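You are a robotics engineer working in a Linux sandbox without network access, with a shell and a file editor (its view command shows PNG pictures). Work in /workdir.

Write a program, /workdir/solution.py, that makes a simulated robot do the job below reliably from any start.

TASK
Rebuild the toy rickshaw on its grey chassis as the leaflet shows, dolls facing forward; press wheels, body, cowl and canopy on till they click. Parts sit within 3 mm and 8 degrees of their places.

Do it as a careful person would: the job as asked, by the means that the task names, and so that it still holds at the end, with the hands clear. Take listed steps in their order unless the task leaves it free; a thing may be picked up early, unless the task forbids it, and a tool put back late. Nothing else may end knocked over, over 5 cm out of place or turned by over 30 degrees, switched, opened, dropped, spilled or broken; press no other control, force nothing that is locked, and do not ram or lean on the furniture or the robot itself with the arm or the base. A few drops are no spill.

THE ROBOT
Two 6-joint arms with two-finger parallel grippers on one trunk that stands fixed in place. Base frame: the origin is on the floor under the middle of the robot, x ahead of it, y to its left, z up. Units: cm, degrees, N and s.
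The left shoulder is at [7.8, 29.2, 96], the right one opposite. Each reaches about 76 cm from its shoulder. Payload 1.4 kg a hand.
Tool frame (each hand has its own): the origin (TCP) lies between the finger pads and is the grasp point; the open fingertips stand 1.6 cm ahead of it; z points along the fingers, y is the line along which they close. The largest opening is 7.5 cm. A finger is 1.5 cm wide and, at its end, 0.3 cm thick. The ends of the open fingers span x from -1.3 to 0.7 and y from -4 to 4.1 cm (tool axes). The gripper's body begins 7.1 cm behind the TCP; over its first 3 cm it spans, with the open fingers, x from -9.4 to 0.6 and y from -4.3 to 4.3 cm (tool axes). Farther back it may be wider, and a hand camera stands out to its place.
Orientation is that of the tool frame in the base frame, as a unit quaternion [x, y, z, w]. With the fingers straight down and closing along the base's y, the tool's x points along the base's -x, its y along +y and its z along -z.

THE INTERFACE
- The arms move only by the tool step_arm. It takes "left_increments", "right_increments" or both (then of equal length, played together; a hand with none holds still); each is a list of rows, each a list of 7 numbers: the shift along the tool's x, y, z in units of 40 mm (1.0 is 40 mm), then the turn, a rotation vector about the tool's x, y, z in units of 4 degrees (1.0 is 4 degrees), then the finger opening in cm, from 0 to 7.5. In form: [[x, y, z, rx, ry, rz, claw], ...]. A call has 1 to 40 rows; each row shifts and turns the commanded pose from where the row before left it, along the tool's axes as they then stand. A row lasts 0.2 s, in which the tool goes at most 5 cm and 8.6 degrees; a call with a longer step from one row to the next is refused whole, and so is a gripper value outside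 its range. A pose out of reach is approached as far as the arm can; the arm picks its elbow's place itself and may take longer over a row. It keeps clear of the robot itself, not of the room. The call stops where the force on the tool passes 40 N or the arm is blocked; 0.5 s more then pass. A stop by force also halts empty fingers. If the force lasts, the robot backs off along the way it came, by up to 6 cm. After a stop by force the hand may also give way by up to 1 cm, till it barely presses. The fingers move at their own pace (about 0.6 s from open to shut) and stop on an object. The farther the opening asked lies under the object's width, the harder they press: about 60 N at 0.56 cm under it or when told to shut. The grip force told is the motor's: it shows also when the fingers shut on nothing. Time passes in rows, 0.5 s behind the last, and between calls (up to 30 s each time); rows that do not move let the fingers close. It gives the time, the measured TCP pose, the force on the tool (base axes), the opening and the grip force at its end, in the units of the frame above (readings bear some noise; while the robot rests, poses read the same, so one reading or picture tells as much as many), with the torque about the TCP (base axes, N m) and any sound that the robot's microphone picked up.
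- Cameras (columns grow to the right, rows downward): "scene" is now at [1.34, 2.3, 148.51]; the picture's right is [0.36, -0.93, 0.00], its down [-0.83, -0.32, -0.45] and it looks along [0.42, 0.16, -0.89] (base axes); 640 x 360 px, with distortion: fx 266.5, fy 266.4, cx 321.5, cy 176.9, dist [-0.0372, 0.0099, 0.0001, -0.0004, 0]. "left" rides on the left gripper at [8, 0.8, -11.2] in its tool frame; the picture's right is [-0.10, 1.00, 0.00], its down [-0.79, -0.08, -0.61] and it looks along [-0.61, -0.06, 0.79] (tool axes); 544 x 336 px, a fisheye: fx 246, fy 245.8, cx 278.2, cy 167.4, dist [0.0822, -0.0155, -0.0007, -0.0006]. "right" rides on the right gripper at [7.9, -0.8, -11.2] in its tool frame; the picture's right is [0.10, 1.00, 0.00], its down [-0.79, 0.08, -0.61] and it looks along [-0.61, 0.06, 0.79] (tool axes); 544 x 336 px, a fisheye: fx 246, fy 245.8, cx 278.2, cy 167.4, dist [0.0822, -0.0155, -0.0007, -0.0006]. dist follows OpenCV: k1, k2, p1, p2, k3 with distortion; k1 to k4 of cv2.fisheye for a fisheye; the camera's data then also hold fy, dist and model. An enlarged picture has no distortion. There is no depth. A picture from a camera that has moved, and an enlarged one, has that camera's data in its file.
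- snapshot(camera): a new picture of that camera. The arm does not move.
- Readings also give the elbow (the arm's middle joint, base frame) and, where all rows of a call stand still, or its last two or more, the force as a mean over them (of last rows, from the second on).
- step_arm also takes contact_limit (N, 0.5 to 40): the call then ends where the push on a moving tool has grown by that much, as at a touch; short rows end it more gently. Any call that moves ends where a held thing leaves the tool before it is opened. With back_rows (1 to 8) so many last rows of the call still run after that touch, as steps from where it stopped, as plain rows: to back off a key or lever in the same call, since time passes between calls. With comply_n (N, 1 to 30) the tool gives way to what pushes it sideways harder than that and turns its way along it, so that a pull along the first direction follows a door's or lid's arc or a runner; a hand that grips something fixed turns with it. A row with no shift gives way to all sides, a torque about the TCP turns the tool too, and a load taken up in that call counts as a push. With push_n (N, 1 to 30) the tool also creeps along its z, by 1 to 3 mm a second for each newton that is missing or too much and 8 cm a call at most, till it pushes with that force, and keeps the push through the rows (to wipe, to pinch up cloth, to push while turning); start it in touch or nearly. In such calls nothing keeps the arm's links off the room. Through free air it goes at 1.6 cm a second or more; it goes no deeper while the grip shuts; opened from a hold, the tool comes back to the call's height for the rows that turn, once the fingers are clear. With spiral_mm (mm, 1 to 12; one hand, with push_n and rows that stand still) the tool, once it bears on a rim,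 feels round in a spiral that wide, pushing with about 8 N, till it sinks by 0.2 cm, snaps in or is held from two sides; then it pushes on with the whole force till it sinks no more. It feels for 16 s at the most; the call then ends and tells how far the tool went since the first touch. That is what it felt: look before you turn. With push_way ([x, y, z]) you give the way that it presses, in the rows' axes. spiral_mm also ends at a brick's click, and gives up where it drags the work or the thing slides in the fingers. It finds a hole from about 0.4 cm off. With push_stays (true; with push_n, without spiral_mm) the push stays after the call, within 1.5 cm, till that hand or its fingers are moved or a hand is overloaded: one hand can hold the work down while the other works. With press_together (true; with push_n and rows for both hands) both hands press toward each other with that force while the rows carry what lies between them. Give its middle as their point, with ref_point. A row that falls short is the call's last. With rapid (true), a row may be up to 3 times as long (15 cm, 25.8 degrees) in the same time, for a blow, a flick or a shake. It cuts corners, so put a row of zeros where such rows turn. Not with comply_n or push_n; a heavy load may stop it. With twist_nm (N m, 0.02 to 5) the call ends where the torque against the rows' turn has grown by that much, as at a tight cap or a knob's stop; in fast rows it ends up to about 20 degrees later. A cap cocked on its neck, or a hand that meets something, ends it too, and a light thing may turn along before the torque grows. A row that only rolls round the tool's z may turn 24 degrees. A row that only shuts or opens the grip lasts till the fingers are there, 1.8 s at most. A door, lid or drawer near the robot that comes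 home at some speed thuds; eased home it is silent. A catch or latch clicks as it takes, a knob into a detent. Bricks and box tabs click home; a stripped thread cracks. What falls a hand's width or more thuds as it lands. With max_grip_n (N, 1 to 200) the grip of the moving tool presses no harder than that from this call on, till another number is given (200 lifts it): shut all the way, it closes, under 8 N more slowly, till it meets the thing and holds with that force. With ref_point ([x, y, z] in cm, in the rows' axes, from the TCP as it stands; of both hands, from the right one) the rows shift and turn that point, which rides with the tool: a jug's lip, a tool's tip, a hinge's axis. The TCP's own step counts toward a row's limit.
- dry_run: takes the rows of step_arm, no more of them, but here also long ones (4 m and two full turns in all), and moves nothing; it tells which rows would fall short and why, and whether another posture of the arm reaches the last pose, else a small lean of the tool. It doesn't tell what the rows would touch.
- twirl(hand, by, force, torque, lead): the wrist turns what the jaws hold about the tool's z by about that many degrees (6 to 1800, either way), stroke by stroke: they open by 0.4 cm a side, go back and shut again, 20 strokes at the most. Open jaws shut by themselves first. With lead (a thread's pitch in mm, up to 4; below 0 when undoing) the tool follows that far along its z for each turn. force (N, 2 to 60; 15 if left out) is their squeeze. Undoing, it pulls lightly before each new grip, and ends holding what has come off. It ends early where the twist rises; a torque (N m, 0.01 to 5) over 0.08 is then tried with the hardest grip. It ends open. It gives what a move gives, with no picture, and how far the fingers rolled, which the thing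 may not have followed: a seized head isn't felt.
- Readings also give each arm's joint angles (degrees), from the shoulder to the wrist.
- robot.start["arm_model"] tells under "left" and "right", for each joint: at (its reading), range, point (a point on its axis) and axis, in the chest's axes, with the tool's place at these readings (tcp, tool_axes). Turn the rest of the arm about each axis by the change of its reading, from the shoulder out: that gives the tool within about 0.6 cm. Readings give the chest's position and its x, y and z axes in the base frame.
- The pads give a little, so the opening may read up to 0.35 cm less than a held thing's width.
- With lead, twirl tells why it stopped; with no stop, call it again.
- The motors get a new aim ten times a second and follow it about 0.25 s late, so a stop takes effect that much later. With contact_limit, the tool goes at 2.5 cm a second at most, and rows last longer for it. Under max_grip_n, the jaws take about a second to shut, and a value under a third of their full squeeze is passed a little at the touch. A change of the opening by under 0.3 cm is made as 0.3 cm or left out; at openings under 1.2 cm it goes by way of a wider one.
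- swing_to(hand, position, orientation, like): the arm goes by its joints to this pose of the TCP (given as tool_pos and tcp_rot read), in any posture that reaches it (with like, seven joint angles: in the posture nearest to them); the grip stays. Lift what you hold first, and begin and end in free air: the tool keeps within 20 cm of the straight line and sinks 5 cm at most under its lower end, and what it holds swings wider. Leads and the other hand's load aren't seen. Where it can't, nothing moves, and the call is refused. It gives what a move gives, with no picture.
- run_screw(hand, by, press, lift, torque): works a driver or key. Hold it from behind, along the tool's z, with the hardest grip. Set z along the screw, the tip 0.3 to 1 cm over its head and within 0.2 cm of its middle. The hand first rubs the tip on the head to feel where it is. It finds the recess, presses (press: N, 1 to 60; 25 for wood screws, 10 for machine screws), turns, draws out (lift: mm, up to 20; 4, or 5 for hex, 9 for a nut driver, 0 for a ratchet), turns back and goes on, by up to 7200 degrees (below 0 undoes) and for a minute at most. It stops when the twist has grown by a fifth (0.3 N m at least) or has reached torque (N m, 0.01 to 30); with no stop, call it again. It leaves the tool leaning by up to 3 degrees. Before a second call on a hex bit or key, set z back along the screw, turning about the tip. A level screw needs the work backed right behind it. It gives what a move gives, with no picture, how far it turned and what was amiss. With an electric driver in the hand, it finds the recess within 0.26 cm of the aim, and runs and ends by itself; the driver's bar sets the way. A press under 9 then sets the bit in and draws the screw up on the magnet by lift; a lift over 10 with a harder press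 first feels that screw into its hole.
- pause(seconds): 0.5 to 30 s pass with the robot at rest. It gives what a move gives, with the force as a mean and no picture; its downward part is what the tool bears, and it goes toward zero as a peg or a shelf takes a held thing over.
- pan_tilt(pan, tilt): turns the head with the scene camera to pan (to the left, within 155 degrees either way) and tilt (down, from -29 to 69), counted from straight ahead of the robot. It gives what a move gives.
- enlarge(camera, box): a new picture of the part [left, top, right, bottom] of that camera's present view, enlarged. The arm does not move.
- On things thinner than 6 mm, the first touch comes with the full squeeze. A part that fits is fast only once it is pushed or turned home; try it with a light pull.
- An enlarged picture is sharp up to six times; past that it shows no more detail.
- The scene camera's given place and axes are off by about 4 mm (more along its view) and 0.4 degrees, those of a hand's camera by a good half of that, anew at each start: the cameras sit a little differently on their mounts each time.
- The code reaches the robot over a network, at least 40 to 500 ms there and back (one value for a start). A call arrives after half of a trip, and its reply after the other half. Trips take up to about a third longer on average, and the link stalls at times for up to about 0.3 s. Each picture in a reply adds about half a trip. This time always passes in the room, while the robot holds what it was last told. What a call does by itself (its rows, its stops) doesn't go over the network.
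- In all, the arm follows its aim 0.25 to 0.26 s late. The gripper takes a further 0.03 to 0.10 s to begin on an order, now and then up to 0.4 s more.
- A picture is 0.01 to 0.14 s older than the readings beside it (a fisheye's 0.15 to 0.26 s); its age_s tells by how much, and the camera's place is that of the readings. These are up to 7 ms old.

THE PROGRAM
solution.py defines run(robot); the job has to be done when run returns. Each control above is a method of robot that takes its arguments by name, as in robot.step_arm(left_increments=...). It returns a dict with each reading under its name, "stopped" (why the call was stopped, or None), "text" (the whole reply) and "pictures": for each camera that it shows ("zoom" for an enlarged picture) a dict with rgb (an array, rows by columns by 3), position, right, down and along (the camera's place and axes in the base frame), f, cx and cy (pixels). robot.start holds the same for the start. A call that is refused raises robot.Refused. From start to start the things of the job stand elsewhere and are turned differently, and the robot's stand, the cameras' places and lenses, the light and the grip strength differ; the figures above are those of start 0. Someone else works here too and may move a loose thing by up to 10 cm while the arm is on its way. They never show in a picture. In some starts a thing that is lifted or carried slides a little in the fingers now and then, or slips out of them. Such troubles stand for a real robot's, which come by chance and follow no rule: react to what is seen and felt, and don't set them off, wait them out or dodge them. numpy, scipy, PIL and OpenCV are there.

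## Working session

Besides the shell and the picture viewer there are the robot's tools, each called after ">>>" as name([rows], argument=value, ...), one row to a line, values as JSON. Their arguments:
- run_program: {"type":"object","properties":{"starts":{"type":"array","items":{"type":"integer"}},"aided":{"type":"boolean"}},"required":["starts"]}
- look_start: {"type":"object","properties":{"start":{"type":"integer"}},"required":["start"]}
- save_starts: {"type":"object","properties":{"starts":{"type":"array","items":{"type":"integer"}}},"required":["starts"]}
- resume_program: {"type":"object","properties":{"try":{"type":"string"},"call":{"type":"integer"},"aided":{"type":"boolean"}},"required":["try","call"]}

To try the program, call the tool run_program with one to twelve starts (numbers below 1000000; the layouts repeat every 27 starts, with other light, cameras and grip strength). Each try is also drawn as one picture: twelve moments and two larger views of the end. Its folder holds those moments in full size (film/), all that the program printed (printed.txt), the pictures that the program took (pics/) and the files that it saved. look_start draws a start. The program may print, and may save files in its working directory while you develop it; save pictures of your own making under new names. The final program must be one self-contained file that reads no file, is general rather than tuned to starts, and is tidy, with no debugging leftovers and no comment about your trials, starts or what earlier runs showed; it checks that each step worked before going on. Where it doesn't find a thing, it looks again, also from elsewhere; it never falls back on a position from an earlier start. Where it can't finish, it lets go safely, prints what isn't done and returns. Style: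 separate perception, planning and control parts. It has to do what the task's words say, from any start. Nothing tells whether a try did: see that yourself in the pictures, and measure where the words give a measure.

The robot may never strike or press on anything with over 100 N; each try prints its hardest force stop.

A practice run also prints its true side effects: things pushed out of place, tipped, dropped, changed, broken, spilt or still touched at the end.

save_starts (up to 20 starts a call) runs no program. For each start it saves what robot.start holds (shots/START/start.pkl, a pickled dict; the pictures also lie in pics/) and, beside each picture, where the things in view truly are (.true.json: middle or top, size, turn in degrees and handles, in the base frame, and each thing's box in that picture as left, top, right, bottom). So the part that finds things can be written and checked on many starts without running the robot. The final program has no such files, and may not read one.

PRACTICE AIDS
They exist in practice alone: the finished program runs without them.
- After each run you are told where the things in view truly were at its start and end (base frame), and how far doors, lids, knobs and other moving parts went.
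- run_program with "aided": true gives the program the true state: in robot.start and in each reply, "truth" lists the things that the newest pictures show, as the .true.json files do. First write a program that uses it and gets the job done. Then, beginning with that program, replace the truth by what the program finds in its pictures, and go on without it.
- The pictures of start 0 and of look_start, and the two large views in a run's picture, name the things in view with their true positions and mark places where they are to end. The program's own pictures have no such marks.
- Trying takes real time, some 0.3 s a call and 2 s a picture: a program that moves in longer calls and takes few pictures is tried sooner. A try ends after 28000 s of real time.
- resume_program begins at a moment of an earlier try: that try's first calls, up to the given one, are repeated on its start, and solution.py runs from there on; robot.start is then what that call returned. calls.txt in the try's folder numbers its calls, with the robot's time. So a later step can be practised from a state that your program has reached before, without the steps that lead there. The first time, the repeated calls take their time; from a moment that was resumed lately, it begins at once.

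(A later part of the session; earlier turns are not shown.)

```bash
cd /workdir && cat src/rig.py src/job.py
```

```text
import numpy as np
from geo import *
from kin import *
from belief import *
from parts import *
from plan import moved


class Trouble(Exception):
    """A step did not go as it should."""


class Thing(Frame):
    """Something with a shape that lies on the table, sits on another thing or is in a hand."""

    def __init__(self, rig, name, shape):
        super().__init__(rig.belief, None, np.eye(4), 0, 0)
        self.rig, self.name, self.shape = rig, name, shape
        self.found, self.failures = False, []
        rig.things.append(self)

    @property
    def middle(self):
        return apply(self.pose, self.shape.middle)

    @property
    def holder(self):
        """The hand that carries it, if any."""
        if isinstance(self.parent, Thing):
            return self.parent.holder
        return next((hand for hand in self.rig.hands if hand.tool is self.parent), None)

    @property
    def members(self):
        """The thing and all that sits on it."""
        return [self, *(m for thing in self.rig.things if thing.parent is self and thing.found for m in thing.members)]

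    def upright_frame(self):
        """A frame at its middle with the room's axes, in its own frame."""
        return inv(self.pose) @ pose(self.middle)

    def play(self, cm, degrees):
        """The covariance of a slide by about so much, between the pads or on what it stands on."""
        if isinstance(self.parent, Wrist):
            return spread((cm, cm / 5, cm), (degrees / 4, degrees, degrees / 4), inv(self.local))
        return spread((cm, cm, cm / 4), (degrees / 4, degrees / 4, degrees), self.upright_frame())

    def free_spin(self):
        """The turn of a round thing about its axis that lines its x-z plane up with how it lies or is held."""
        if not self.shape.round or not (self.holder or abs(self.pose[2, 2]) < 0.7):
            return np.eye(4)
        return turn("z", heading(self.local[1]) - 90 if self.holder else heading(self.pose[2]))

    def misses(self, hand, grasps):
        """What it costs that grasps like these have failed before."""
        return sum((4.0 * (who is hand) * ((angle_between(grasps, failed) < 20) & (norm((grasps - failed)[:, :3, 3]) < 1.2))
                    for who, failed in self.failures), np.zeros(len(grasps)))


class Hand:
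    """One arm with its gripper and camera. Poses given to it are true poses, as far as the belief knows them."""

    def __init__(self, rig, side):
        self.rig, self.side, start = rig, side, rig.reply
        self.chain, self.lens = Chain(start, side), Picture(start["pictures"][side])
        self.tool = Wrist(rig.belief, self.chain, *self.reading())
        self.camera = Frame(rig.belief, self.tool, inv(self.tool.read) @ self.lens.pose, 0.25, 0.3)
        self.aim, self.claw, self.gripped = self.tool.read, min(7.5, self.width), 0.0
        self.tool.shape = gripper(round(self.width, 2))

    def reading(self):
        reply = self.rig.reply
        read = pose(reply[self.side + "_tool_pos"], Rotation.from_quat(reply[self.side + "_tcp_rot"]).as_matrix())
        return read, np.array(reply[self.side + "_joint angles"])[JOINTS]

    @property
    def width(self):
        return self.rig.reply[self.side + "_width"]

    @property
    def force(self):
        return np.array(self.rig.reply[self.side + "_contact_force"])

    @property
    def joints(self):
        """The true joint angles."""
        return self.tool.true_joints

    @property
    def load(self):
        return next((thing for thing in self.rig.things if thing.parent is self.tool), None)

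    def load_spheres(self):
        if self.load is None:
            return None
        return np.vstack([moved(inv(self.tool.pose) @ member.pose, member.shape.skin) for member in self.load.members])

    def solve(self, goal):
        """The true joint angles of a pose, and how far the motors are from their ends there."""
        joints = self.chain.inverse(goal)
        return joints, self.chain.leeway(joints - np.degrees(self.tool.errors[:6]))

    def steps(self, poses, cm=4.0, degrees=8.0):
        """Steps that lead through poses by no more than so much each."""
        way = [self.tool.read, *map(self.tool.as_read, poses)]
        marks = np.cumsum([0] + [max(norm((b - a)[:3, 3]) / cm, angle_between(a, b) / degrees, 1e-6)
                                 for a, b in zip(way, way[1:])])
        stops = np.interp(np.linspace(0, marks[-1], int(np.ceil(marks[-1])) + 1), marks, np.arange(len(way)))
        legs = np.minimum(stops.astype(int), len(way) - 2)
        way = [blend(way[leg], way[leg + 1], stop - leg) for leg, stop in zip(legs, stops)]
        return [pose_twist(inv(a) @ b) for a, b in zip(way, way[1:])]

    def steps_to_aim(self, aim, cm=1.0):
        """Steps that bring the commanded pose to `aim`, wherever the tool is."""
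        count = int(max(norm((aim - self.aim)[:3, 3]) / cm, angle_between(aim, self.aim) / 6)) + 1
        way = [blend(self.aim, aim, s) for s in np.linspace(0, 1, count + 1)]
        return [pose_twist(inv(a) @ b) for a, b in zip(way, way[1:])]

    def move(self, *poses, cm=4.0, degrees=8.0, still=0, **options):
        return self.rig.drive({self: self.steps(poses, cm, degrees)}, still, **options)

    def miss(self, goal):
        return norm((goal - self.tool.pose)[:3, 3]) + angle_between(goal, self.tool.pose) / 40

    def settle(self, goal, within=0.07, tries=3):
        """Creeps up to a pose till the readings say that the tool is there, or it meets something."""
        free = self.force
        for _ in range(tries):
            if self.miss(goal) < within or norm(self.force - free) > 6 or self.move(goal, cm=1.5, degrees=4, contact_limit=10):
                return

    def grip(self, width):
        self.claw = min(width, 7.5)
        self.rig.drive({self: []}, 1)

    def picture(self, point=None, radius=None):
        """The whole view, or an enlarged picture of what lies within `radius` of a point."""
        if point is None:
            return Picture(self.rig.call("snapshot", camera=self.side)["pictures"][self.side])
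        local = apply(inv(self.camera.pose), point)
        half = np.clip(1.05 * self.lens.focal[0] * np.arctan(radius / norm(local)), 45, 167)
        middle = np.clip(self.lens.pixels(local), half, self.lens.size - half)
        box = [int(v) for v in (*(middle - half), *(middle + half))]
        return Picture(self.rig.call("enlarge", camera=self.side, box=box)["pictures"]["zoom"])


class Rig:
    """The robot, and what is believed about it and the things."""

    def __init__(self, robot):
        self.robot, self.reply, self.belief, self.things = robot, robot.start, Belief(), []
        self.hands = [Hand(self, side) for side in ("left", "right")]
        self.table = Frame(self.belief, None, shift(z=USUAL_TABLE_HEIGHT), (0, 0, 1.5), 0)
        self.site, self.clicks = None, 0

    def other(self, hand):
        return self.hands[hand is self.hands[0]]

    @property
    def level(self):
        return self.table.pose[2, 3]

    @property
    def scenery(self):
        return [*(thing for thing in self.things if thing.found), *(hand.tool for hand in self.hands)]

    def call(self, control, **arguments):
        try:
            reply = getattr(self.robot, control)(**arguments)
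        except self.robot.Refused as refusal:
            raise Trouble(f"{control} was refused: {refusal}")
        self.reply = {**self.reply, **reply}
        self.clicks += any(sound in str(reply.get("heard")) for sound in ("snap", "click"))
        for hand in self.hands:
            hand.tool.moved_to(*hand.reading())
            hand.tool.shape = gripper(round(hand.width, 2))
        return reply

    def drive(self, moves, still=0, **options):
        """Plays the steps of one hand or of both together, then some still rows. Tells why it stopped, if it did."""
        count, stopped = max(map(len, moves.values())) + still, None
        moves = {hand: np.vstack([*steps, np.zeros((count - len(steps), 6))]) for hand, steps in moves.items()}
        for start in range(0, count, 40):
            rows = {hand.side + "_increments": [[*row, float(hand.claw)] for row in (steps[start:start + 40] / ROW_UNITS).tolist()]
                    for hand, steps in moves.items()}
            stopped = self.call("step_arm", **rows, **options)["stopped"]
            for hand, steps in moves.items():
                hand.aim = hand.tool.read if stopped else functools.reduce(np.matmul, map(twist_pose, steps[start:start + 40]), hand.aim)
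            self._mind_loads(moves, stopped)
            if stopped:
                break
        return stopped

    def _mind_loads(self, moving, stopped):
        """Notes what has slipped out of a hand."""
        for hand in self.hands:
            thing = hand.load
            left = hand in moving and len(moving) == 1 and "left the tool" in str(stopped)
            if thing and hand.claw == 0 and (left or hand.width < max(hand.gripped - 0.9, hand.gripped / 2)):
                thing.attach(self.table)
                thing.found = False
                raise Trouble(f"the {thing.name} slipped out of the {hand.side} hand")


USUAL_TABLE_HEIGHT = 74.0
ROW_UNITS = np.repeat([4, np.radians(4)], 3)
from collections import Counter
import numpy as np
from geo import *
from scout import *

DECK = 1.2
BODY_AT, COWL_AT, CANOPY_AT = shift(3.52, 0, DECK), shift(12.01, 0, DECK), shift(6.33, 0, DECK + 2.7)
WHEELS_AT = [shift(x, side * y, 0.7) @ turn("x", -90 * side) for x, y in ((2.82, 2.56), (14.73, 0.42)) for side in (1, -1)]
MOUNTS = dict(  # what carries a part and where; the depths at which it first touches; whether it clicks
    body=("chassis", BODY_AT, (0.8,), True),
    cowl=("chassis", COWL_AT, (0.8,), True),
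    seat=("chassis", shift(8.89, 0, DECK), (0.73,), False),
    bench=("chassis", BODY_AT @ shift(-1.24, 0, 0.9), (2.3, 0.6), False),
    handlebar=("chassis", COWL_AT @ shift(-0.9, 0, 2.68), (0.9,), False),
    driver=("seat", shift(z=1.99), (0.8,), False),
    passenger=("bench", shift(z=1.3), (0.8,), False),
    canopy=("chassis", CANOPY_AT, (0.5,), True),
    suitcase=("chassis", CANOPY_AT @ shift(-1.75, 0, 5.61), (0.8,), False))
PARTS = dict(chassis=CHASSIS, body=BODY, cowl=COWL, seat=SEAT, bench=BENCH, handlebar=HANDLEBAR, driver=DRIVER,
             passenger=PASSENGER, canopy=CANOPY, suitcase=SUITCASE)


class Job:
    """Builds the rickshaw in the leaflet's order."""

    def __init__(self, robot):
        self.rig = rig = Rig(robot)
        self.eyes = Eyes(rig)
        self.worker = Worker(rig, self.eyes)
        self.parts = {name: Thing(rig, name, shape) for name, shape in PARTS.items()}
        self.wheels = [Thing(rig, "wheel", WHEEL) for _ in WHEELS_AT]
        self.chassis = self.parts["chassis"]
        self.scout = Scout(rig, self.eyes, self.worker)
        self.stationed = False

    def steps_left(self):
        """What is still to do, in its order: a label, a method and its arguments."""
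        rig, mounted = self.rig, sum(wheel not in self.rig.things for wheel in self.wheels)
        return [*[("look around", self.look_around)] * (rig.site is None),
                *((f"mount wheel {n + 1}", self.mount_wheel, at) for n, at in enumerate(WHEELS_AT) if n >= mounted),
                *[("stand the chassis on its wheels", self.station)] * (not self.is_standing()),
                *((f"mount the {name}", self.mount, name) for name in MOUNTS if not self.is_mounted(name))]

    def is_standing(self):
        return self.stationed and not self.chassis.holder and self.chassis.pose[2, 2] > 0.95

    def seat_of(self, name):
        carrier, *rest = MOUNTS[name]
        return Seat(self.parts[carrier], *rest)

    def is_mounted(self, name):
        return self.parts[name] not in self.rig.things or self.seat_of(name).holds(self.parts[name])

    def run(self):
        tries = Counter()
        while self.steps_left() and tries[self.steps_left()[0][0]] < 7:
            label = self.steps_left()[0][0]
            tries[label] += 1
            self.attempt(label)
        self.finish()

    def attempt(self, label):
        try:
            for thing in self.rig.things:
                if not thing.found and self.rig.site is not None:
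                    self.scout.find(thing)
            for _, action, *arguments in self.steps_left()[:1]:
                action(*arguments)
        except Trouble as trouble:
            print(f"Trying to {label}: {trouble}")

    def finish(self):
        """Puts down what is still held, takes the hands away and tells how things stand."""
        left = [label for label, *_ in self.steps_left()]
        for hand in self.rig.hands:
            try:
                if hand.load:
                    self.worker.set_aside(hand.load)
                self.worker.go(hand, self.worker.parking(hand))
            except Trouble as trouble:
                print(f"Clearing the {hand.side} hand: {trouble}")
        print("Not done: " + ", ".join(left) if left else "The rickshaw is built.")

    def look_around(self):
        for hand in self.rig.hands:
            self.eyes.know_fingers(hand)
        self.scout.survey()
        self.choose_site()

    def choose_site(self):
        """Ranks the places for the vehicle, also by how many parts can be brought there without a new grasp."""
        places, costs = sites(self.rig, self.chassis)
        if not len(places):
            raise Trouble("there is no free place on the table")
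        for name, (carrier, local, _, _) in MOUNTS.items():
            thing = self.parts[name]
            if thing.found and thing.parent is self.rig.table and carrier == "chassis":
                seats = places @ shift(-7.5, 0, 1.05) @ local @ turn("z", np.arange(0, 360, 360 / thing.shape.alike))[:, None]
                costs = costs + carrying_costs(self.rig, thing, seats).min(0)
        order = np.argsort(costs)[:60]
        self.rig.site = places[order[0]]
        return places[order], costs[order]

    def station(self):
        """Stands the vehicle on its wheels where both hands reach it."""
        places, costs = self.choose_site()
        rest = min((rest for rest, _ in self.chassis.shape.rests), key=lambda rest: -rest[2, 2])
        if not self.worker.lay(self.chassis, [(places @ rest, 2 * (costs - costs[0]))]):
            raise Trouble("the chassis can't be stood on its wheels")
        self.rig.site, self.stationed = pose(self.chassis.middle * [1, 1, 0] + self.rig.level * UP), True

    def merge(self, thing, seat):
        """A part that has clicked on is from now on a piece of the chassis."""
        self.chassis.shape = self.chassis.shape.joined(thing.shape, seat.local)
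        self.rig.things.remove(thing)

    def mount_wheel(self, local):
        rig, worker, chassis = self.rig, self.worker, self.chassis
        seat = Seat(chassis, local, (0.8,), True)
        loose = [wheel for wheel in self.wheels if wheel in rig.things]
        wheel = min(loose, key=lambda wheel: (not wheel.holder, not wheel.found, norm(wheel.middle - rig.site[:3, 3])))
        presser = rig.other(chassis.holder) if chassis.holder else rig.hands[
            distances_out(rig, np.array([wheel.middle for wheel in loose])).sum(1).argmin()]
        holder = rig.other(presser)
        for _ in range(3):
            worker.fetch(chassis, lambda hand, grasps: holding_costs(grasps, local) + (0 if hand is holder else np.inf))
            worker.fetch(wheel, lambda hand, grasps: pressing_costs(grasps) + (0 if hand is presser else np.inf))
            if chassis.holder:
                break
        else:
            raise Trouble("the chassis and a wheel can't be held at once")
        options = []
        for spin in turn("z", np.arange(0, 360, 30) - heading(inv(wheel.local)[:3, 1])):
            holding, pressing = inv(local @ spin) @ inv(chassis.local), inv(wheel.local)
            gap = gap_between(hand_spheres(pressing, presser.width + 0.8), hand_spheres(holding, holder.width))
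            found = gap > 0.4 and meeting(rig, (holder, holding, holder.width), (presser, shift(z=1) @ pressing, presser.width), 45, 4)
            if found:
                options.append((found[0] + penalty(gap, 1.2, 0.4) + 3 * (local @ spin @ pressing)[0, 1] ** 2, spin, found[1] @ holding))
        if not options:
            wheel.failures.append((presser, inv(wheel.local)))
            worker.set_aside(wheel)
            raise Trouble("the hands can't meet")
        _, spin, holding = min(options, key=lambda option: option[0])
        seat = seat._replace(local=local @ spin)
        worker.go(holder, holding, still=2)
        worker.may_have_slid(chassis)
        worker.check_hold(chassis)
        worker.insert(wheel, seat)
        self.merge(wheel, seat)

    def mount(self, name):
        rig, worker, thing, seat = self.rig, self.worker, self.parts[name], self.seat_of(name)
        seats, depths = [seat._replace(local=seat.local @ turn("z", spin)) for spin in (0, 180)[:thing.shape.alike]], seat.depths
        hand = worker.fetch(thing, lambda hand, grasps: np.min([mounting_costs(hand, thing, grasps, seat) for seat in seats], 0))
        held = present_grasp(thing)
        seat = min(seats, key=lambda seat: mounting_costs(hand, thing, held, seat)[0])
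        worker.go(hand, seat.pose @ shift(z=depths[0] + 2.5) @ held.pose[0], still=1)
        tools = seat.pose @ pose(np.outer([0, depths[0] + 1.6], UP)) @ held.pose[0]
        point, watcher = apply(seat.pose, 0.8 * UP), rig.other(hand)
        own = unit(point - apply(tools[0], hand.camera.local[:3, 3]))
        points = apply(seat.pose @ shift(z=0.5), thing.shape.corners[::1 + len(thing.shape.corners) // 16])
        worker.view(watcher, point, lambda sights: 4 * (sights @ own) ** 2 + 6 * hidden(points, sights, [(hand.tool.shape, tools[0])]),
                    keep_off=np.vstack(arm_spheres(hand, tools, hand.solve(tools)[0], hand.width + SPARE, hand.load_spheres())))
        if not any(self.eyes.measure(who, self.chassis.members, self.chassis.middle, 10)[0] for who in (watcher, hand)):
            self.chassis.found = False
            raise Trouble("the chassis is not where it was")
        worker.insert(thing, seat)
        if seat.clicks:
            self.merge(thing, seat)
        else:
            self.check_seat(thing, seat, [hand, watcher])

    def check_seat(self, thing, seat, hands):
        """Sees how a part sits that has just been let go, and whether the other loose ones have kept their places."""
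        others = [part for part in self.chassis.members if part not in (thing, *self.worker.carriers(seat))]
        thing.loosen(spread(0.1, 2, pose(thing.shape.middle)))
        for part in others:
            part.loosen(part.play(0.02, 1))
        thing.found = any(self.worker.look_at_seat(hands, thing, seat, others))
        if not seat.holds(thing):
            raise Trouble(f"the {thing.name} does not sit right")


def holding_costs(grasps, wheel_at):
    """How well grasps of the chassis suit the pressing on of a wheel."""
    tools, costs = grasps.pose, np.full(len(grasps.pose), np.inf)
    fit = np.flatnonzero((np.abs(tools[:, 2, 2]) > 0.8) & (np.abs(tools[:, 1, 1]) > 0.95))
    spheres = hand_spheres(tools[fit], grasps.width[fit])
    gaps = np.min([WHEEL.gap(wheel_at @ shift(z=height), spheres) for height in (0, 1, 2, 3)], 0)
    axle = apply(inv(tools[fit]), wheel_at[:3, 3])
    costs[fit] = penalty(gaps, 0.8, 0.25) + 2 * penalty(-norm(axle - UP), -2, -4.5) + 2 * (axle[:, 0] < 0) + 12 * (1 - np.abs(tools[fit, 2, 2]))
    return costs


def pressing_costs(grasps):
    """How well grasps of a wheel suit pressing it on: from the spokes' side, with the fingers short of its back."""
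    clear = lowest(hand_spheres(grasps.pose, grasps.width)) > 0.02
    return np.where(clear & (lean(grasps.pose) < 50), (lean(grasps.pose) / 22) ** 2, np.inf)


def carrying_costs(rig, thing, seats):
    """What it costs, beyond the cheapest grasp, to bring a thing straight from where it lies to each seat."""
    grasps, totals, least = grasps_of(thing.shape), [], np.inf
    for hand in rig.hands:
        costs = visit_costs(hand, thing.shape, grasps, thing.pose[None])[0] + grasps.cost
        best = np.argsort(costs)[:40]
        tools = seats[..., None, :, :] @ grasps.pose[best]
        totals.append((costs[best] + reach_cost(hand, tools, shift(z=3) @ tools, tools @ shift(z=-3.5))).min(-1))
        least = min(least, costs.min())
    return np.minimum(np.min(totals, 0) - least, Ways.PUT) if np.isfinite(least) else np.zeros(seats.shape[:-2])


def mounting_costs(hand, thing, grasps, seat):
    """How well grasps suit bringing a part down on its seat."""
    tools = seat.pose @ grasps.pose
    costs = reach_cost(hand, tools, shift(z=seat.depths[0] + 1.6) @ tools, tools @ shift(z=-3.5))
    costs = np.where(lean(tools) < 80, costs + (lean(tools) / (25 if seat.clicks else 45)) ** 2, np.inf)
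    return Room(hand, [thing], alone=True).crowding(costs, tools, grasps.width)
```

```bash
cd /workdir && cat src/steps.py src/scout.py exp/harness.py exp/lg.sh exp/show.py
```

```text
from collections import namedtuple
import numpy as np
from geo import *
from rig import *
from plan import *
from eyes import *


class Seat(namedtuple("Seat", "carrier local depths clicks")):
    """A part's place on another thing. It goes in along its own -z and first touches at the given depths before home."""

    @property
    def pose(self):
        return self.carrier.pose @ self.local

    def offset(self, thing):
        """By how many cm and degrees a thing is off this place."""
        off = inv(self.pose) @ thing.pose
        turns = turn("z", np.arange(0, 360, 360 / (thing.shape.alike or 360)))
        return norm(apply(off, thing.shape.middle) - thing.shape.middle), angle_between(off, turns).min()

    def holds(self, thing):
        cm, degrees = self.offset(thing)
        return thing.found and thing.parent is self.carrier and cm < 0.24 and degrees < 5.5


class Worker:
    """What the hands can do with a thing."""

    def __init__(self, rig, eyes):
        self.rig, self.eyes = rig, eyes

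    def go(self, hand, goal, still=0, together=False):
        """Moves a hand through the room. Unless they work together, the other one makes way if it has to."""
        width, room, mate = max(hand.width, hand.claw), Room(hand), self.rig.other(hand)
        arrived = arm_spheres(hand, goal, hand.solve(goal)[0], width, room.load)
        hindered = min(gap_between(arrived, room.mate), 9 if mate.load is None else mate.load.shape.gap(mate.load.pose, arrived, 9)) < 3
        route = room.route(goal, width) if together or not hindered else None
        if route is None and not together:
            self.make_way(mate, arrived)
            route = Room(hand).route(goal, width)
        if route is None:
            raise Trouble(f"the {hand.side} hand has no free way")
        if hand.move(*route, cm=3 if hand.load else 4, still=still):
            raise Trouble(f"the {hand.side} hand was stopped on its way")

    def make_way(self, hand, spheres):
        outward = np.sign(hand.chain.base[1]) * hand.chain.signs[0]
        room = Room(hand)
        goals = [hand.chain.pose(room.raised(hand.joints + [outward * swing, 0, 0, 0, 0, 0], height))
                 for swing in (15, 30, 45) for height in (1, 6, 14)]
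        for goal in [*(goals if hand.load else []), self.parking(hand), *goals]:
            own = arm_spheres(hand, goal, hand.solve(goal)[0], hand.width, room.load)
            if gap_between(own, spheres) > 4 and room.gaps(goal, hand.width, room.load) > 1.5:
                route = room.route(goal, hand.width)
                if route:
                    hand.move(*route)
                    return

    def parking(self, hand):
        x, y, _ = hand.chain.base
        return shift(x + 20, y + 5 * np.sign(y), self.rig.level + 24) @ turn("y", 180)

    def view(self, hand, point, wish, distances=(18, 22, 27), keep_off=None):
        """Brings a hand's camera to where it sees a point, clear also of some spheres; tells whether it could."""
        room, later = Room(hand), Room(hand)
        if keep_off is not None:
            later.mate = np.vstack([later.mate, keep_off])
        for goal, _ in zip(viewpoints(hand, point, wish, distances, later), range(6)):
            route = room.route(goal, max(hand.width, hand.claw))
            if route:
                return not hand.move(*route, still=2)
        return False

    def back_off(self, hand, distance=3.5):
        hand.move(hand.tool.pose @ shift(z=-distance), cm=1.5, still=1)

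    def hover(self, thing, step):
        """The grasp, drawn back till the fingers are well clear of the thing."""
        backs = step.grasp @ pose(np.outer(-np.arange(3, 8.0), UP))
        clear = thing.shape.gap(np.eye(4), hand_spheres(backs, step.hand.claw)) > 1.2
        return backs[np.argmax(clear) if clear.any() else -1]

    def neighbours(self, thing, within):
        return [other for other in self.rig.things if other.found and other is not thing and not other.holder
                and other.shape.reach < 10 and norm(other.middle - thing.middle) < within]

    def take(self, thing, step):
        hand = step.hand
        thing.failures.append((hand, step.grasp))
        hand.claw = min(7.5, step.width + 2.4)
        self.go(hand, thing.pose @ self.hover(thing, step), still=2)
        radius = max(thing.shape.reach + 1.5, 5)
        if not self.eyes.measure(hand, [thing, *self.neighbours(thing, radius + 1)], radius=radius)[0]:
            thing.failures.pop()
            thing.found = False
            raise Trouble(f"the {thing.name} is not where it was")
        goal = thing.pose @ step.grasp
        if hand.solve(goal)[1] < 1 or Room(hand, thing.members).gaps(goal, step.width + TIGHT, table=False) < -0.1:
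            return
        self.close_in(thing, step)
        thing.attach(hand.tool)
        thing.loosen(spread((0.08, 0.12, 0.05), 2, step.grasp))
        self.know_pinch(thing, step)
        thing.failures.pop()
        hand.move(shift(z=2.5) @ hand.tool.pose, cm=1.2, still=1)
        self.check_hold(thing)

    def close_in(self, thing, step):
        """From hovering to a grip that has the width of the pinch."""
        hand = step.hand
        hand.claw = opening = Room(hand, thing.members, alone=True).opening(thing.pose @ step.grasp, step.width)
        hand.move(thing.pose @ step.grasp @ shift(z=-2), cm=2, still=2, contact_limit=10)
        self.eyes.measure(hand, [thing])
        goal, free = thing.pose @ step.grasp, hand.force
        stopped = hand.move(goal, cm=1, contact_limit=8)
        if not stopped and norm(hand.force - free) < 4:
            hand.settle(goal, 0.09, 2)
        if hand.miss(goal) < 0.3:
            hand.grip(0)
            hand.gripped = hand.width
            if abs(hand.width + PAD_GIVE - step.width) < 0.22:
                return
            hand.grip(opening)
        self.back_off(hand, 4.5)
        thing.loosen(spread(0.4, 6, pose(thing.shape.middle)))
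        raise Trouble(f"the {thing.name} was not gripped as planned")

    def know_pinch(self, thing, step):
        """The pads have centred the thing between them and turned it square."""
        now = inv(thing.local)
        miss = pose_twist(inv(step.grasp) @ now)
        square = step.grasp @ twist_pose(miss * [1, 0, 1, 0, 1, 0])
        if thing.shape.round:
            axial = pose(square[:3, 3], frame_along(UP, square[:3, 1]))
            self.rig.belief.tell(step.hand.tool, thing, inv(square) @ axial, (1, 0.04, 1), (1, 20, 20), axial)
        else:
            self.rig.belief.tell(step.hand.tool, thing, np.eye(4), (1, 0.04, 1), (1, 20, 1.5), square)

    def check_hold(self, thing):
        if not self.eyes.measure(thing.holder, [thing])[0]:
            thing.loosen(thing.play(0.3, 6))

    def put(self, thing, step):
        hand = step.hand
        self.go(hand, shift(z=2.5) @ step.place @ inv(thing.local), still=2)
        self.may_have_slid(thing)
        self.check_hold(thing)
        goal = step.place @ inv(thing.local)
        hand.move(shift(z=0.4) @ goal, cm=1.5, contact_limit=8)
        free = hand.force
        for _ in range(6):
            aim = hand.aim
            self.rig.drive({hand: hand.steps_to_aim(shift(z=-0.15) @ aim)})
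            if (hand.force - free)[2] > 2:
                break
        self.release(thing, self.rig.table, aim)
        thing.loosen(spread((0.1, 0.1, 0.05), 2, thing.upright_frame()))
        if not self.eyes.measure(hand, [thing])[0]:
            thing.found = False

    def may_have_slid(self, thing):
        thing.loosen(thing.play(0.06, 1.5))

    def release(self, thing, onto, aim):
        hand = thing.holder
        self.rig.drive({hand: hand.steps_to_aim(aim)})
        thing.attach(onto)
        hand.grip(Room(hand, thing.members, alone=True).opening(hand.tool.pose, hand.width + PAD_GIVE))
        self.back_off(hand)

    def hand_over(self, thing, step):
        giver, taker = thing.holder, step.hand
        self.go(giver, step.place @ inv(thing.local), still=1)
        self.may_have_slid(thing)
        self.check_hold(thing)
        taker.claw = min(7.5, step.width + 2.0)
        thing.failures.append((taker, step.grasp))
        self.go(taker, thing.pose @ self.hover(thing, step), still=2, together=True)
        for hand in (taker, giver):
            self.eyes.measure(hand, [thing, self.rig.other(hand).tool], radius=thing.shape.reach + 3)
        self.close_in(thing, step)
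        thing.failures.pop()
        thing.attach(taker.tool)
        giver.grip(giver.width + 0.8)
        self.back_off(giver, 4.5)
        thing.loosen(spread(0.1, 2.5, step.grasp))
        self.check_hold(thing)

    def bring(self, thing, purpose):
        """Gets a thing into a hand, held as a purpose needs it."""
        for _ in range(10):
            if not thing.found:
                raise Trouble(f"the {thing.name} is not where it was put")
            hands = [hand for hand in self.rig.hands if hand.load in (None, thing)]
            step = Ways(self.rig, thing, purpose, hands).next_step()
            if step is None:
                break
            if step.kind == "keep":
                return step.hand
            {"take": self.take, "put": self.put, "pass": self.hand_over}[step.kind](thing, step)
        return None

    def lay(self, thing, choices):
        """Puts a thing down at the best of some places; tells whether there was a way.
        Each choice holds places at which the thing lies alike, and their costs."""
        places = np.concatenate([places for places, _ in choices])

        def costs(hand, grasps):
            return np.vstack([visit_costs(hand, thing.shape, grasps, places) + extra[:, None] for places, extra in choices])

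        hand = self.bring(thing, lambda hand, grasps: costs(hand, grasps).min(0))
        if hand:
            held = present_grasp(thing)
            left = Room(hand, alone=True).crowding(costs(hand, held)[:, 0], places @ held.pose, held.width.repeat(len(places)))
            if np.isfinite(left.min()):
                self.put(thing, Step("put", hand, held.pose[0], held.width[0], places[left.argmin()]))
                return True
        return False

    def set_aside(self, thing):
        """Puts a thing down on a free spot away from where it is, in whichever steady way it can, and best upright."""
        choices = []
        for rest, steadiness in thing.shape.rests:
            places, costs = free_places(self.rig, thing, rest @ inv(thing.free_spin())) if steadiness >= 8 else ([], [])
            if len(places):
                near = norm(apply(places, thing.shape.middle) - thing.middle) < 12
                choices.append((places, costs + 6 * near + penalty(steadiness, 18, 8) + 3 * (rest[2, 2] < 0.9)))
        if not (choices and self.lay(thing, choices)):
            raise Trouble(f"the {thing.name} can't be put aside")

    def hindrance(self, thing, purpose):
        """A thing in a hand, or a loose one nearby, without which there would be a way."""
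        for hand in self.rig.hands:
            if hand.load not in (None, thing):
                return hand.load
        for other in sorted(self.neighbours(thing, 16), key=lambda other: norm(other.middle - thing.middle)):
            if other.parent is self.rig.table and other.members == [other]:
                other.found = False
                step = Ways(self.rig, thing, purpose, self.rig.hands).next_step()
                other.found = True
                if step:
                    return other
        return None

    def fetch(self, thing, purpose):
        """Like `bring`, but what hinders is first put aside if there is no other way."""
        for _ in range(3):
            hand = self.bring(thing, purpose)
            hindrance = None if hand else self.hindrance(thing, purpose)
            if hindrance is None:
                break
            self.set_aside(hindrance)
        if hand is None:
            thing.found = bool(thing.holder)
            raise Trouble(f"no grasp of the {thing.name} will do")
        return hand

    def look_at_seat(self, hands, thing, seat, also=()):
        point = apply(seat.pose, thing.shape.middle * [1, 1, 0.5] + 0.5 * UP)
        things = [*self.carriers(seat), thing, *also]
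        return [self.eyes.measure(hand, things, point, max(thing.shape.reach + 1.5, 5))[things.index(thing)] for hand in hands]

    @staticmethod
    def carriers(seat):
        carrier = seat.carrier
        return [carrier.parent, carrier] if isinstance(carrier.parent, Thing) else [carrier]

    def line_up(self, thing, seat, nudge):
        """From hovering over its seat, brings a thing to just short of its last touch, guided by both cameras."""
        hand = thing.holder
        hands = [hand, self.rig.other(hand)]

        def goal(height):
            return seat.pose @ shift(*nudge, height) @ inv(thing.local)

        self.may_have_slid(thing)
        self.look_at_seat(hands, thing, seat)
        for depth in seat.depths:
            hand.move(goal(depth + 0.3), cm=1, still=2, contact_limit=8)
            for _ in range(2):
                self.look_at_seat(hands, thing, seat)
                aside = norm(((goal(0) - hand.tool.pose)[:3, 3] @ seat.pose[:3, :3])[:2])
                hand.settle(goal(depth + 0.15), 0.05, 4)
                if aside < 0.12:
                    break

    def push_home(self, thing, seat):
        """Pushes along the seat's axis in small steps and eases off again; tells whether the thing went home.
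        A hand that holds the carrier keeps it in its place."""
        hand, holder, rig = thing.holder, seat.carrier.holder, self.rig
        axis, free, clicks = seat.pose[:3, 2], hand.force, rig.clicks
        slack = {who: inv(who.tool.read) @ who.aim for who in (hand, holder) if who}
        anchor, home = holder and holder.tool.pose, False
        for _ in range(40):
            moves = {hand: hand.steps_to_aim(pose(-0.2 * axis) @ hand.aim)}
            if holder:
                moves[holder] = holder.steps([anchor], 1.5, 4)
            stopped = rig.drive(moves)
            push, height = (hand.force - free) @ axis, (inv(seat.pose) @ thing.pose)[2, 3]
            deep = height < 0.5 * seat.depths[-1]
            home = rig.clicks > clicks if seat.clicks else deep and push > (3 if height < 0.08 else 9)
            if home or stopped or push > (33 if deep else 7):
                break
        rig.drive({who: who.steps_to_aim(who.tool.read @ rest) for who, rest in slack.items()})
        return home

    def insert(self, thing, seat):
        """Brings a held thing into its seat and lets go of it."""
        hand, clicks, spot = thing.holder, self.rig.clicks, pose(seat.local[:3, 3])
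        self.go(hand, seat.pose @ shift(z=seat.depths[0] + 1.6) @ inv(thing.local), still=2, together=True)
        for nudge in NUDGES:
            self.line_up(thing, seat, nudge)
            if seat.clicks and self.rig.clicks > clicks or self.push_home(thing, seat):
                break
            hand.move(seat.pose @ shift(z=seat.depths[0] + 0.8) @ inv(thing.local), cm=1, still=2)
            seat.carrier.loosen(spread((0.06, 0.06, 0.02), (0.3, 0.3, 0.8), spot))
        else:
            thing.failures.append((hand, inv(thing.local)))
            raise Trouble(f"the {thing.name} does not go home")
        self.release(thing, seat.carrier, hand.aim)
        self.carriers(seat)[0].loosen(spread(0.08, (0.3, 0.3, 1), inv(self.carriers(seat)[0].pose) @ seat.pose))


NUDGES = [(0, 0), (0, 0), (0.08, 0), (-0.08, 0), (0, 0.08), (0, -0.08)]
from steps import *


class Scout:
    def __init__(self, rig, eyes, worker):
        self.rig, self.eyes, self.worker = rig, eyes, worker
"""dev only: logging, checkpoints and truth-based stand-ins around the job"""
import sys,pickle,os,time,re,traceback
os.environ['OMP_NUM_THREADS']='1'; os.environ['OPENBLAS_NUM_THREADS']='1'
sys.path.insert(0,'/workdir/src'); sys.path.insert(0,'/workdir/exp')
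import job as J, eyes as E, steps as S, rig as R
from job import *
from fake import inform,layout,NAMES,true_pose
np.set_printoptions(precision=2,suppress=True,linewidth=200)
F={}; NOW={}
def say(*a):
    if 'log' not in F: F['log']=open('log.txt','a')
    print(*a,file=F['log'],flush=True)
def tw(t): x=pose_twist(t); return np.r_[x[:3],np.degrees(x[3:])]
def start_no(): return int(re.search(r'start(\d+)',os.getcwd())[1])
def N(): return NOW['robot'].n
class Counting:
    def __init__(s,robot,n=0): s.r=robot; s.start=robot.start; s.n=n; s.Refused=robot.Refused; s.truth=None; NOW['robot']=s
    def __getattr__(s,k):
        if k.startswith('__'): raise AttributeError(k)
        def f(**a):
            r=getattr(s.r,k)(**a); s.n+=1; s.last=r
            if r.get('pictures'): s.truth=r.get('truth')
            if r.get('stopped'): say('   STOP',s.n,r['stopped'][:150])
            if r.get('heard'): say('   SOUND',s.n,r['heard'])
            return r
        return f
def truth_of(th):
    T=[t for t in NOW['robot'].truth or [] if NAMES.get(t['name'])==th.name]
    return min(T,key=lambda t:norm(t['centre']-th.middle)) if T else None
def name_of(rig,th): return getattr(th,'name',None) or 'tool_'+[h.side for h in rig.hands if h.tool is th][0]
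def wrapm(cls,k,before=None,after=None):
    g=getattr(cls,k)
    def f(self,*a,**kw):
        if before: before(self,*a,**kw)
        r=g(self,*a,**kw)
        if after: after(self,r,*a,**kw)
        return r
    setattr(cls,k,f)
def note(rig,hand,things):
    v=inv(hand.camera.pose)
    d=dict(n=N(),side=hand.side,camera=hand.camera.pose,things=[rig.scenery.index(t) for t in things if t in rig.scenery],placed=[(name_of(rig,t),v@t.pose) for t in rig.scenery],widths={h.side:h.width for h in rig.hands},merged=list(NOW['job'].merged),truth=NOW['robot'].truth,guess=NOW.pop('guess',None))
    with open('views.pkl','ab') as f: pickle.dump(d,f)
def instrument():
    fit0=Eyes.fit
    def fit(self,*a,**k): r=fit0(self,*a,**k); NOW.setdefault('fits',[]).append(r); return r
    Eyes.fit=fit
    take0=Eyes.take_in
    def take_in(self,picture,hand,th,*a,**k):
        NOW['fits']=[]; m=pose(th.shape.middle); before=inv(hand.camera.pose)@th.pose@m
        NOW.setdefault('guess',{})[name_of(self.rig,th)]=(before@inv(m),self.rig.belief.doubt(hand.camera,th))
        r=take0(self,picture,hand,th,*a,**k); fs=NOW['fits']
        say(f'    see {N()} {hand.side[0]} {name_of(self.rig,th)}','' if r else 'hidden' if r is None else 'MISSED','ag',*[f'{f.agreement:.2f}' for f in fs],f'ext {fs[0].extent:.0f} sur {fs[0].surprise:.1f}' if fs else '',tw(inv(before)@inv(hand.camera.pose)@th.pose@m))
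        return r
    Eyes.take_in=take_in
    wrapm(Eyes,'measure',after=lambda s,r,hand,things,*a,**k:note(s.rig,hand,things))
    for k in('take','put','hand_over'):
        wrapm(Worker,k,before=lambda s,th,st,k=k:say(' ',k,N(),th.name,st.hand.side,'w',round(st.width,2),'at',apply(st.grasp,(0,0,1.52)),'z',st.grasp[:3,2],'x',st.grasp[:3,0],'' if st.place is None else st.place[:3,3]))
    wrapm(Hand,'grip',after=lambda h,r,w,**k:say('    grip',N(),h.side,round(w,2),'->',h.width,h.rig.reply[h.side+'_gripper_force'],h.force))
    wrapm(Worker,'view',after=lambda s,r,h,*a,**k:say('    view',N(),h.side,r,h.camera.pose[:3,3]))
    def pushing(s,th,seat,*a): NOW['push']=(th,seat,th.holder.force); say('    push',N(),th.name,'off',tw(inv(seat.pose)@th.pose))
    wrapm(Worker,'push_home',before=pushing,after=lambda s,r,th,seat,*a:(NOW.pop('push'),say('    pushed',N(),r)))
    def drove(rig,r,*a,**k):
        if 'push' in NOW:
            th,seat,f0=NOW['push']
            if th.holder: say('      ',N(),tw(inv(seat.pose)@th.pose),'F',(th.holder.force-f0)@seat.pose[:3,:3])
    wrapm(Rig,'drive',after=drove)
    wrapm(Job,'merge',before=lambda s,th,seat:s.merged.append((th.name,seat.local)))
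    def settled(s,th,seat):
        a,b=truth_of(th),truth_of(s.chassis); say('  SEATED',N(),th.name,'seen',tw(inv(seat.pose)@th.pose),'truth',a and (a['centre'],a['yaw'],a['tilt']),b and (b['centre'],b['yaw'],b['tilt']),
          'rel',apply(inv(true_pose(b,CHASSIS)),true_pose(a,th.shape)[:3,3]) if a and b and b['tilt']<3 else '')
    wrapm(Job,'merge',before=settled)
    cs=Job.check_seat
    def check_seat(s,th,seat,*a):
        try: cs(s,th,seat,*a)
        finally: settled(s,th,seat)
    Job.check_seat=check_seat
    def attempt(s,label,*a): save(s,label.replace(' ','_'))
    wrapm(Job,'attempt',before=attempt)
    J.print=lambda *a:say('PRINT',N(),*a)
def save(job,tag):
    r=job.rig.robot; job.rig.robot=None; job.n=r.n; reply=job.rig.reply; job.rig.reply={k:v for k,v in reply.items() if k!='pictures'}
    pickle.dump(job,open(f'state_{r.n}.pkl','wb')); job.rig.robot=r; job.rig.reply=reply; say('CHECKPOINT',tag,'call',r.n,'clock',reply['clock'],'cpu',round(time.process_time()))
def shape_of(name,merged=()):
    sh={**PARTS,'wheel':WHEEL,'white':TRAY,'cream':TRAY,'tray':TRAY,'leaflet':LEAFLET,'block':BLOCK}[name]
    if name=='chassis':
        for n,local in merged: sh=sh.joined(shape_of(n),local)
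    return sh
def restore(robot,path):
    job=pickle.load(open(path,'rb')); job.rig.robot=Counting(robot,job.n); NOW['job']=job
    for t in job.rig.things: t.shape=shape_of(t.name,job.merged)
    return job
def cheat():
    def survey(self):
        inform(NOW['job'],layout(start_no()%27))
    def find(self,th):
        rig=self.rig; W=NOW['job'].worker
        for h in sorted(rig.hands,key=lambda h:h.load is not None):
            W.view(h,th.middle*[1,1,0]+rig.level*UP,lambda s:3*(1+s[:,2]),(30,36)); h.picture(); t=truth_of(th)
            if t:
                say('  CHEAT find',t); th.place(rig.table,inv(rig.table.pose)@true_pose(t,PARTS.get(th.name,WHEEL)),spread(.3,4)); th.found=True; return
        raise Trouble('not found')
    Scout.survey,Scout.find=survey,find
def main(robot,aided=True,state=None):
    import cv2; cv2.setNumThreads(1)
    instrument()
    if aided: cheat()
    if state: job=restore(robot,state)
    else: job=NOW['job']=Job(Counting(robot)); job.merged=[]
    try: job.run()
    except Exception: say(traceback.format_exc()); raise
    say('END',N(),job.rig.reply['clock'],round(time.process_time()))
# lg.sh RUN_START [from to]  summary, or the full log between two calls
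f=/workdir/runs/${1/_/_start}/log.txt
if [ -z "$2" ]; then echo "== $1"; grep -E "CHECKPOINT|PRINT|STOP|SOUND|MISSED|Error|END|CHEAT|  put |hand_over|pushed.*False" $f | sed -E 's/CHECKPOINT/CP/; s/ clock.*//; s/ +/ /g; s/ at \[.*//; s/ ag .*//; s/Trying to [^:]*://; s/PRINT/!!/' | cut -c1-${W:-70} | awk '{printf "%s%s",($1=="CP"?"\n":" |"),$0}' | cut -c1-${L:-600}; echo
else awk -v a=$2 -v b=$3 '{for(i=1;i<=NF&&i<5;i++) if($i ~ /^[0-9]+$/){n=$i;break}; if(n>=a&&n<=b) print}' $f | sed -E 's/ +/ /g; s/\[ /[/g; s/ \]/]/g' | cut -c1-${W:-170}; fi
"""show.py RUN N...  overlays of the belief on the pictures of these calls -> /tmp/a.png"""
import sys,json,glob; sys.path.insert(0,'/workdir/exp')
from harness import *
import cv2
def rundir(r): return glob.glob(f'/workdir/runs/*{r}')[-1] if '_' not in r[:1] else r
def views(run):
    V={}
    with open(run+'/views.pkl','rb') as f:
        while True:
            try: d=pickle.load(f); V[d['n']]=d
            except EOFError: return V
def picture(run,n,cam='*'):
    calls=[int(l.split()[0]) for l in open(run+'/calls.txt') if 'enlarge' in l or 'snapshot' in l]
    fs=sorted((f for f in glob.glob(f'{run}/pics/*.png') if '/000_' not in f),key=lambda f:int(f.split('/')[-1].split('_')[0]))
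    f=fs[calls.index(n)-len(calls)] if n else f'{run}/pics/000_{cam}.png'; d=json.load(open(f[:-4]+'.json')); d['rgb']=cv2.imread(f)[...,::-1].copy(); return Picture(d)
CACHE={}
def placed(d):
    out=[]
    for n,t in d['placed']:
        key=(n,len(d['merged']) if n=='chassis' else 0)
        if n.startswith('tool'): sh=gripper(round(d['widths'][n[5:]],2))
        else: sh=CACHE[key]=CACHE.get(key) or shape_of(n,d['merged'])
        out.append((sh,t))
    return out
def overlay(p,P,idx,k=1,gain=.7):
    im=cv2.resize((255*(p.rgb[...,::-1]/255.)**gain).astype(np.uint8),None,fx=k,fy=k,interpolation=cv2.INTER_CUBIC)
    for i in idx:
        o=Outline(p,*P[i],[x for j,x in enumerate(P) if j!=i],500)
        if not len(o): continue
        o.search(3); gap,m=o.match(np.zeros(len(o)),1.5)
        for u,g,mm,dd in zip(o.pixel,gap,m,o.distinct):
            c=(0,255,0) if (abs(g)<1.5 and mm>0.05) else ((0,0,255) if dd else (255,160,0))
            cv2.circle(im,(int(((u[0]+.5)*k-.5)*16),int(((u[1]+.5)*k-.5)*16)),13,c,-1,cv2.LINE_AA,4)
    return im[::-1,::-1].copy()
def sheet(ims,cols=3,f='/tmp/a.png'):
    H=max(i.shape[0] for i in ims); W=max(i.shape[1] for i in ims); ims=[np.pad(i,((0,H-i.shape[0]),(0,W-i.shape[1]),(0,0))) for i in ims]
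    cols=min(cols,len(ims)); ims+=[ims[0]*0]*(-len(ims)%cols)
    cv2.imwrite(f,np.vstack([np.hstack(ims[i:i+cols]) for i in range(0,len(ims),cols)]))
if __name__=='__main__':
    ims=[]; k=float(os.environ.get('K',1))
    for a in sys.argv[1:]:
        if '_' in a: run='/workdir/runs/'+a.replace('_','_start'); V=views(run); continue
        raw=a.endswith('r'); n=int(a.rstrip('r')); p=picture(run,n)
        im=overlay(p,placed(V[n]),V[n]['things'],k) if n in V and not raw else overlay(p,[],[],k)
        cv2.putText(im,a,(4,16),0,.6,(0,255,255),2); ims.append(im)
    sheet(ims,int(os.environ.get('C',3)))
```

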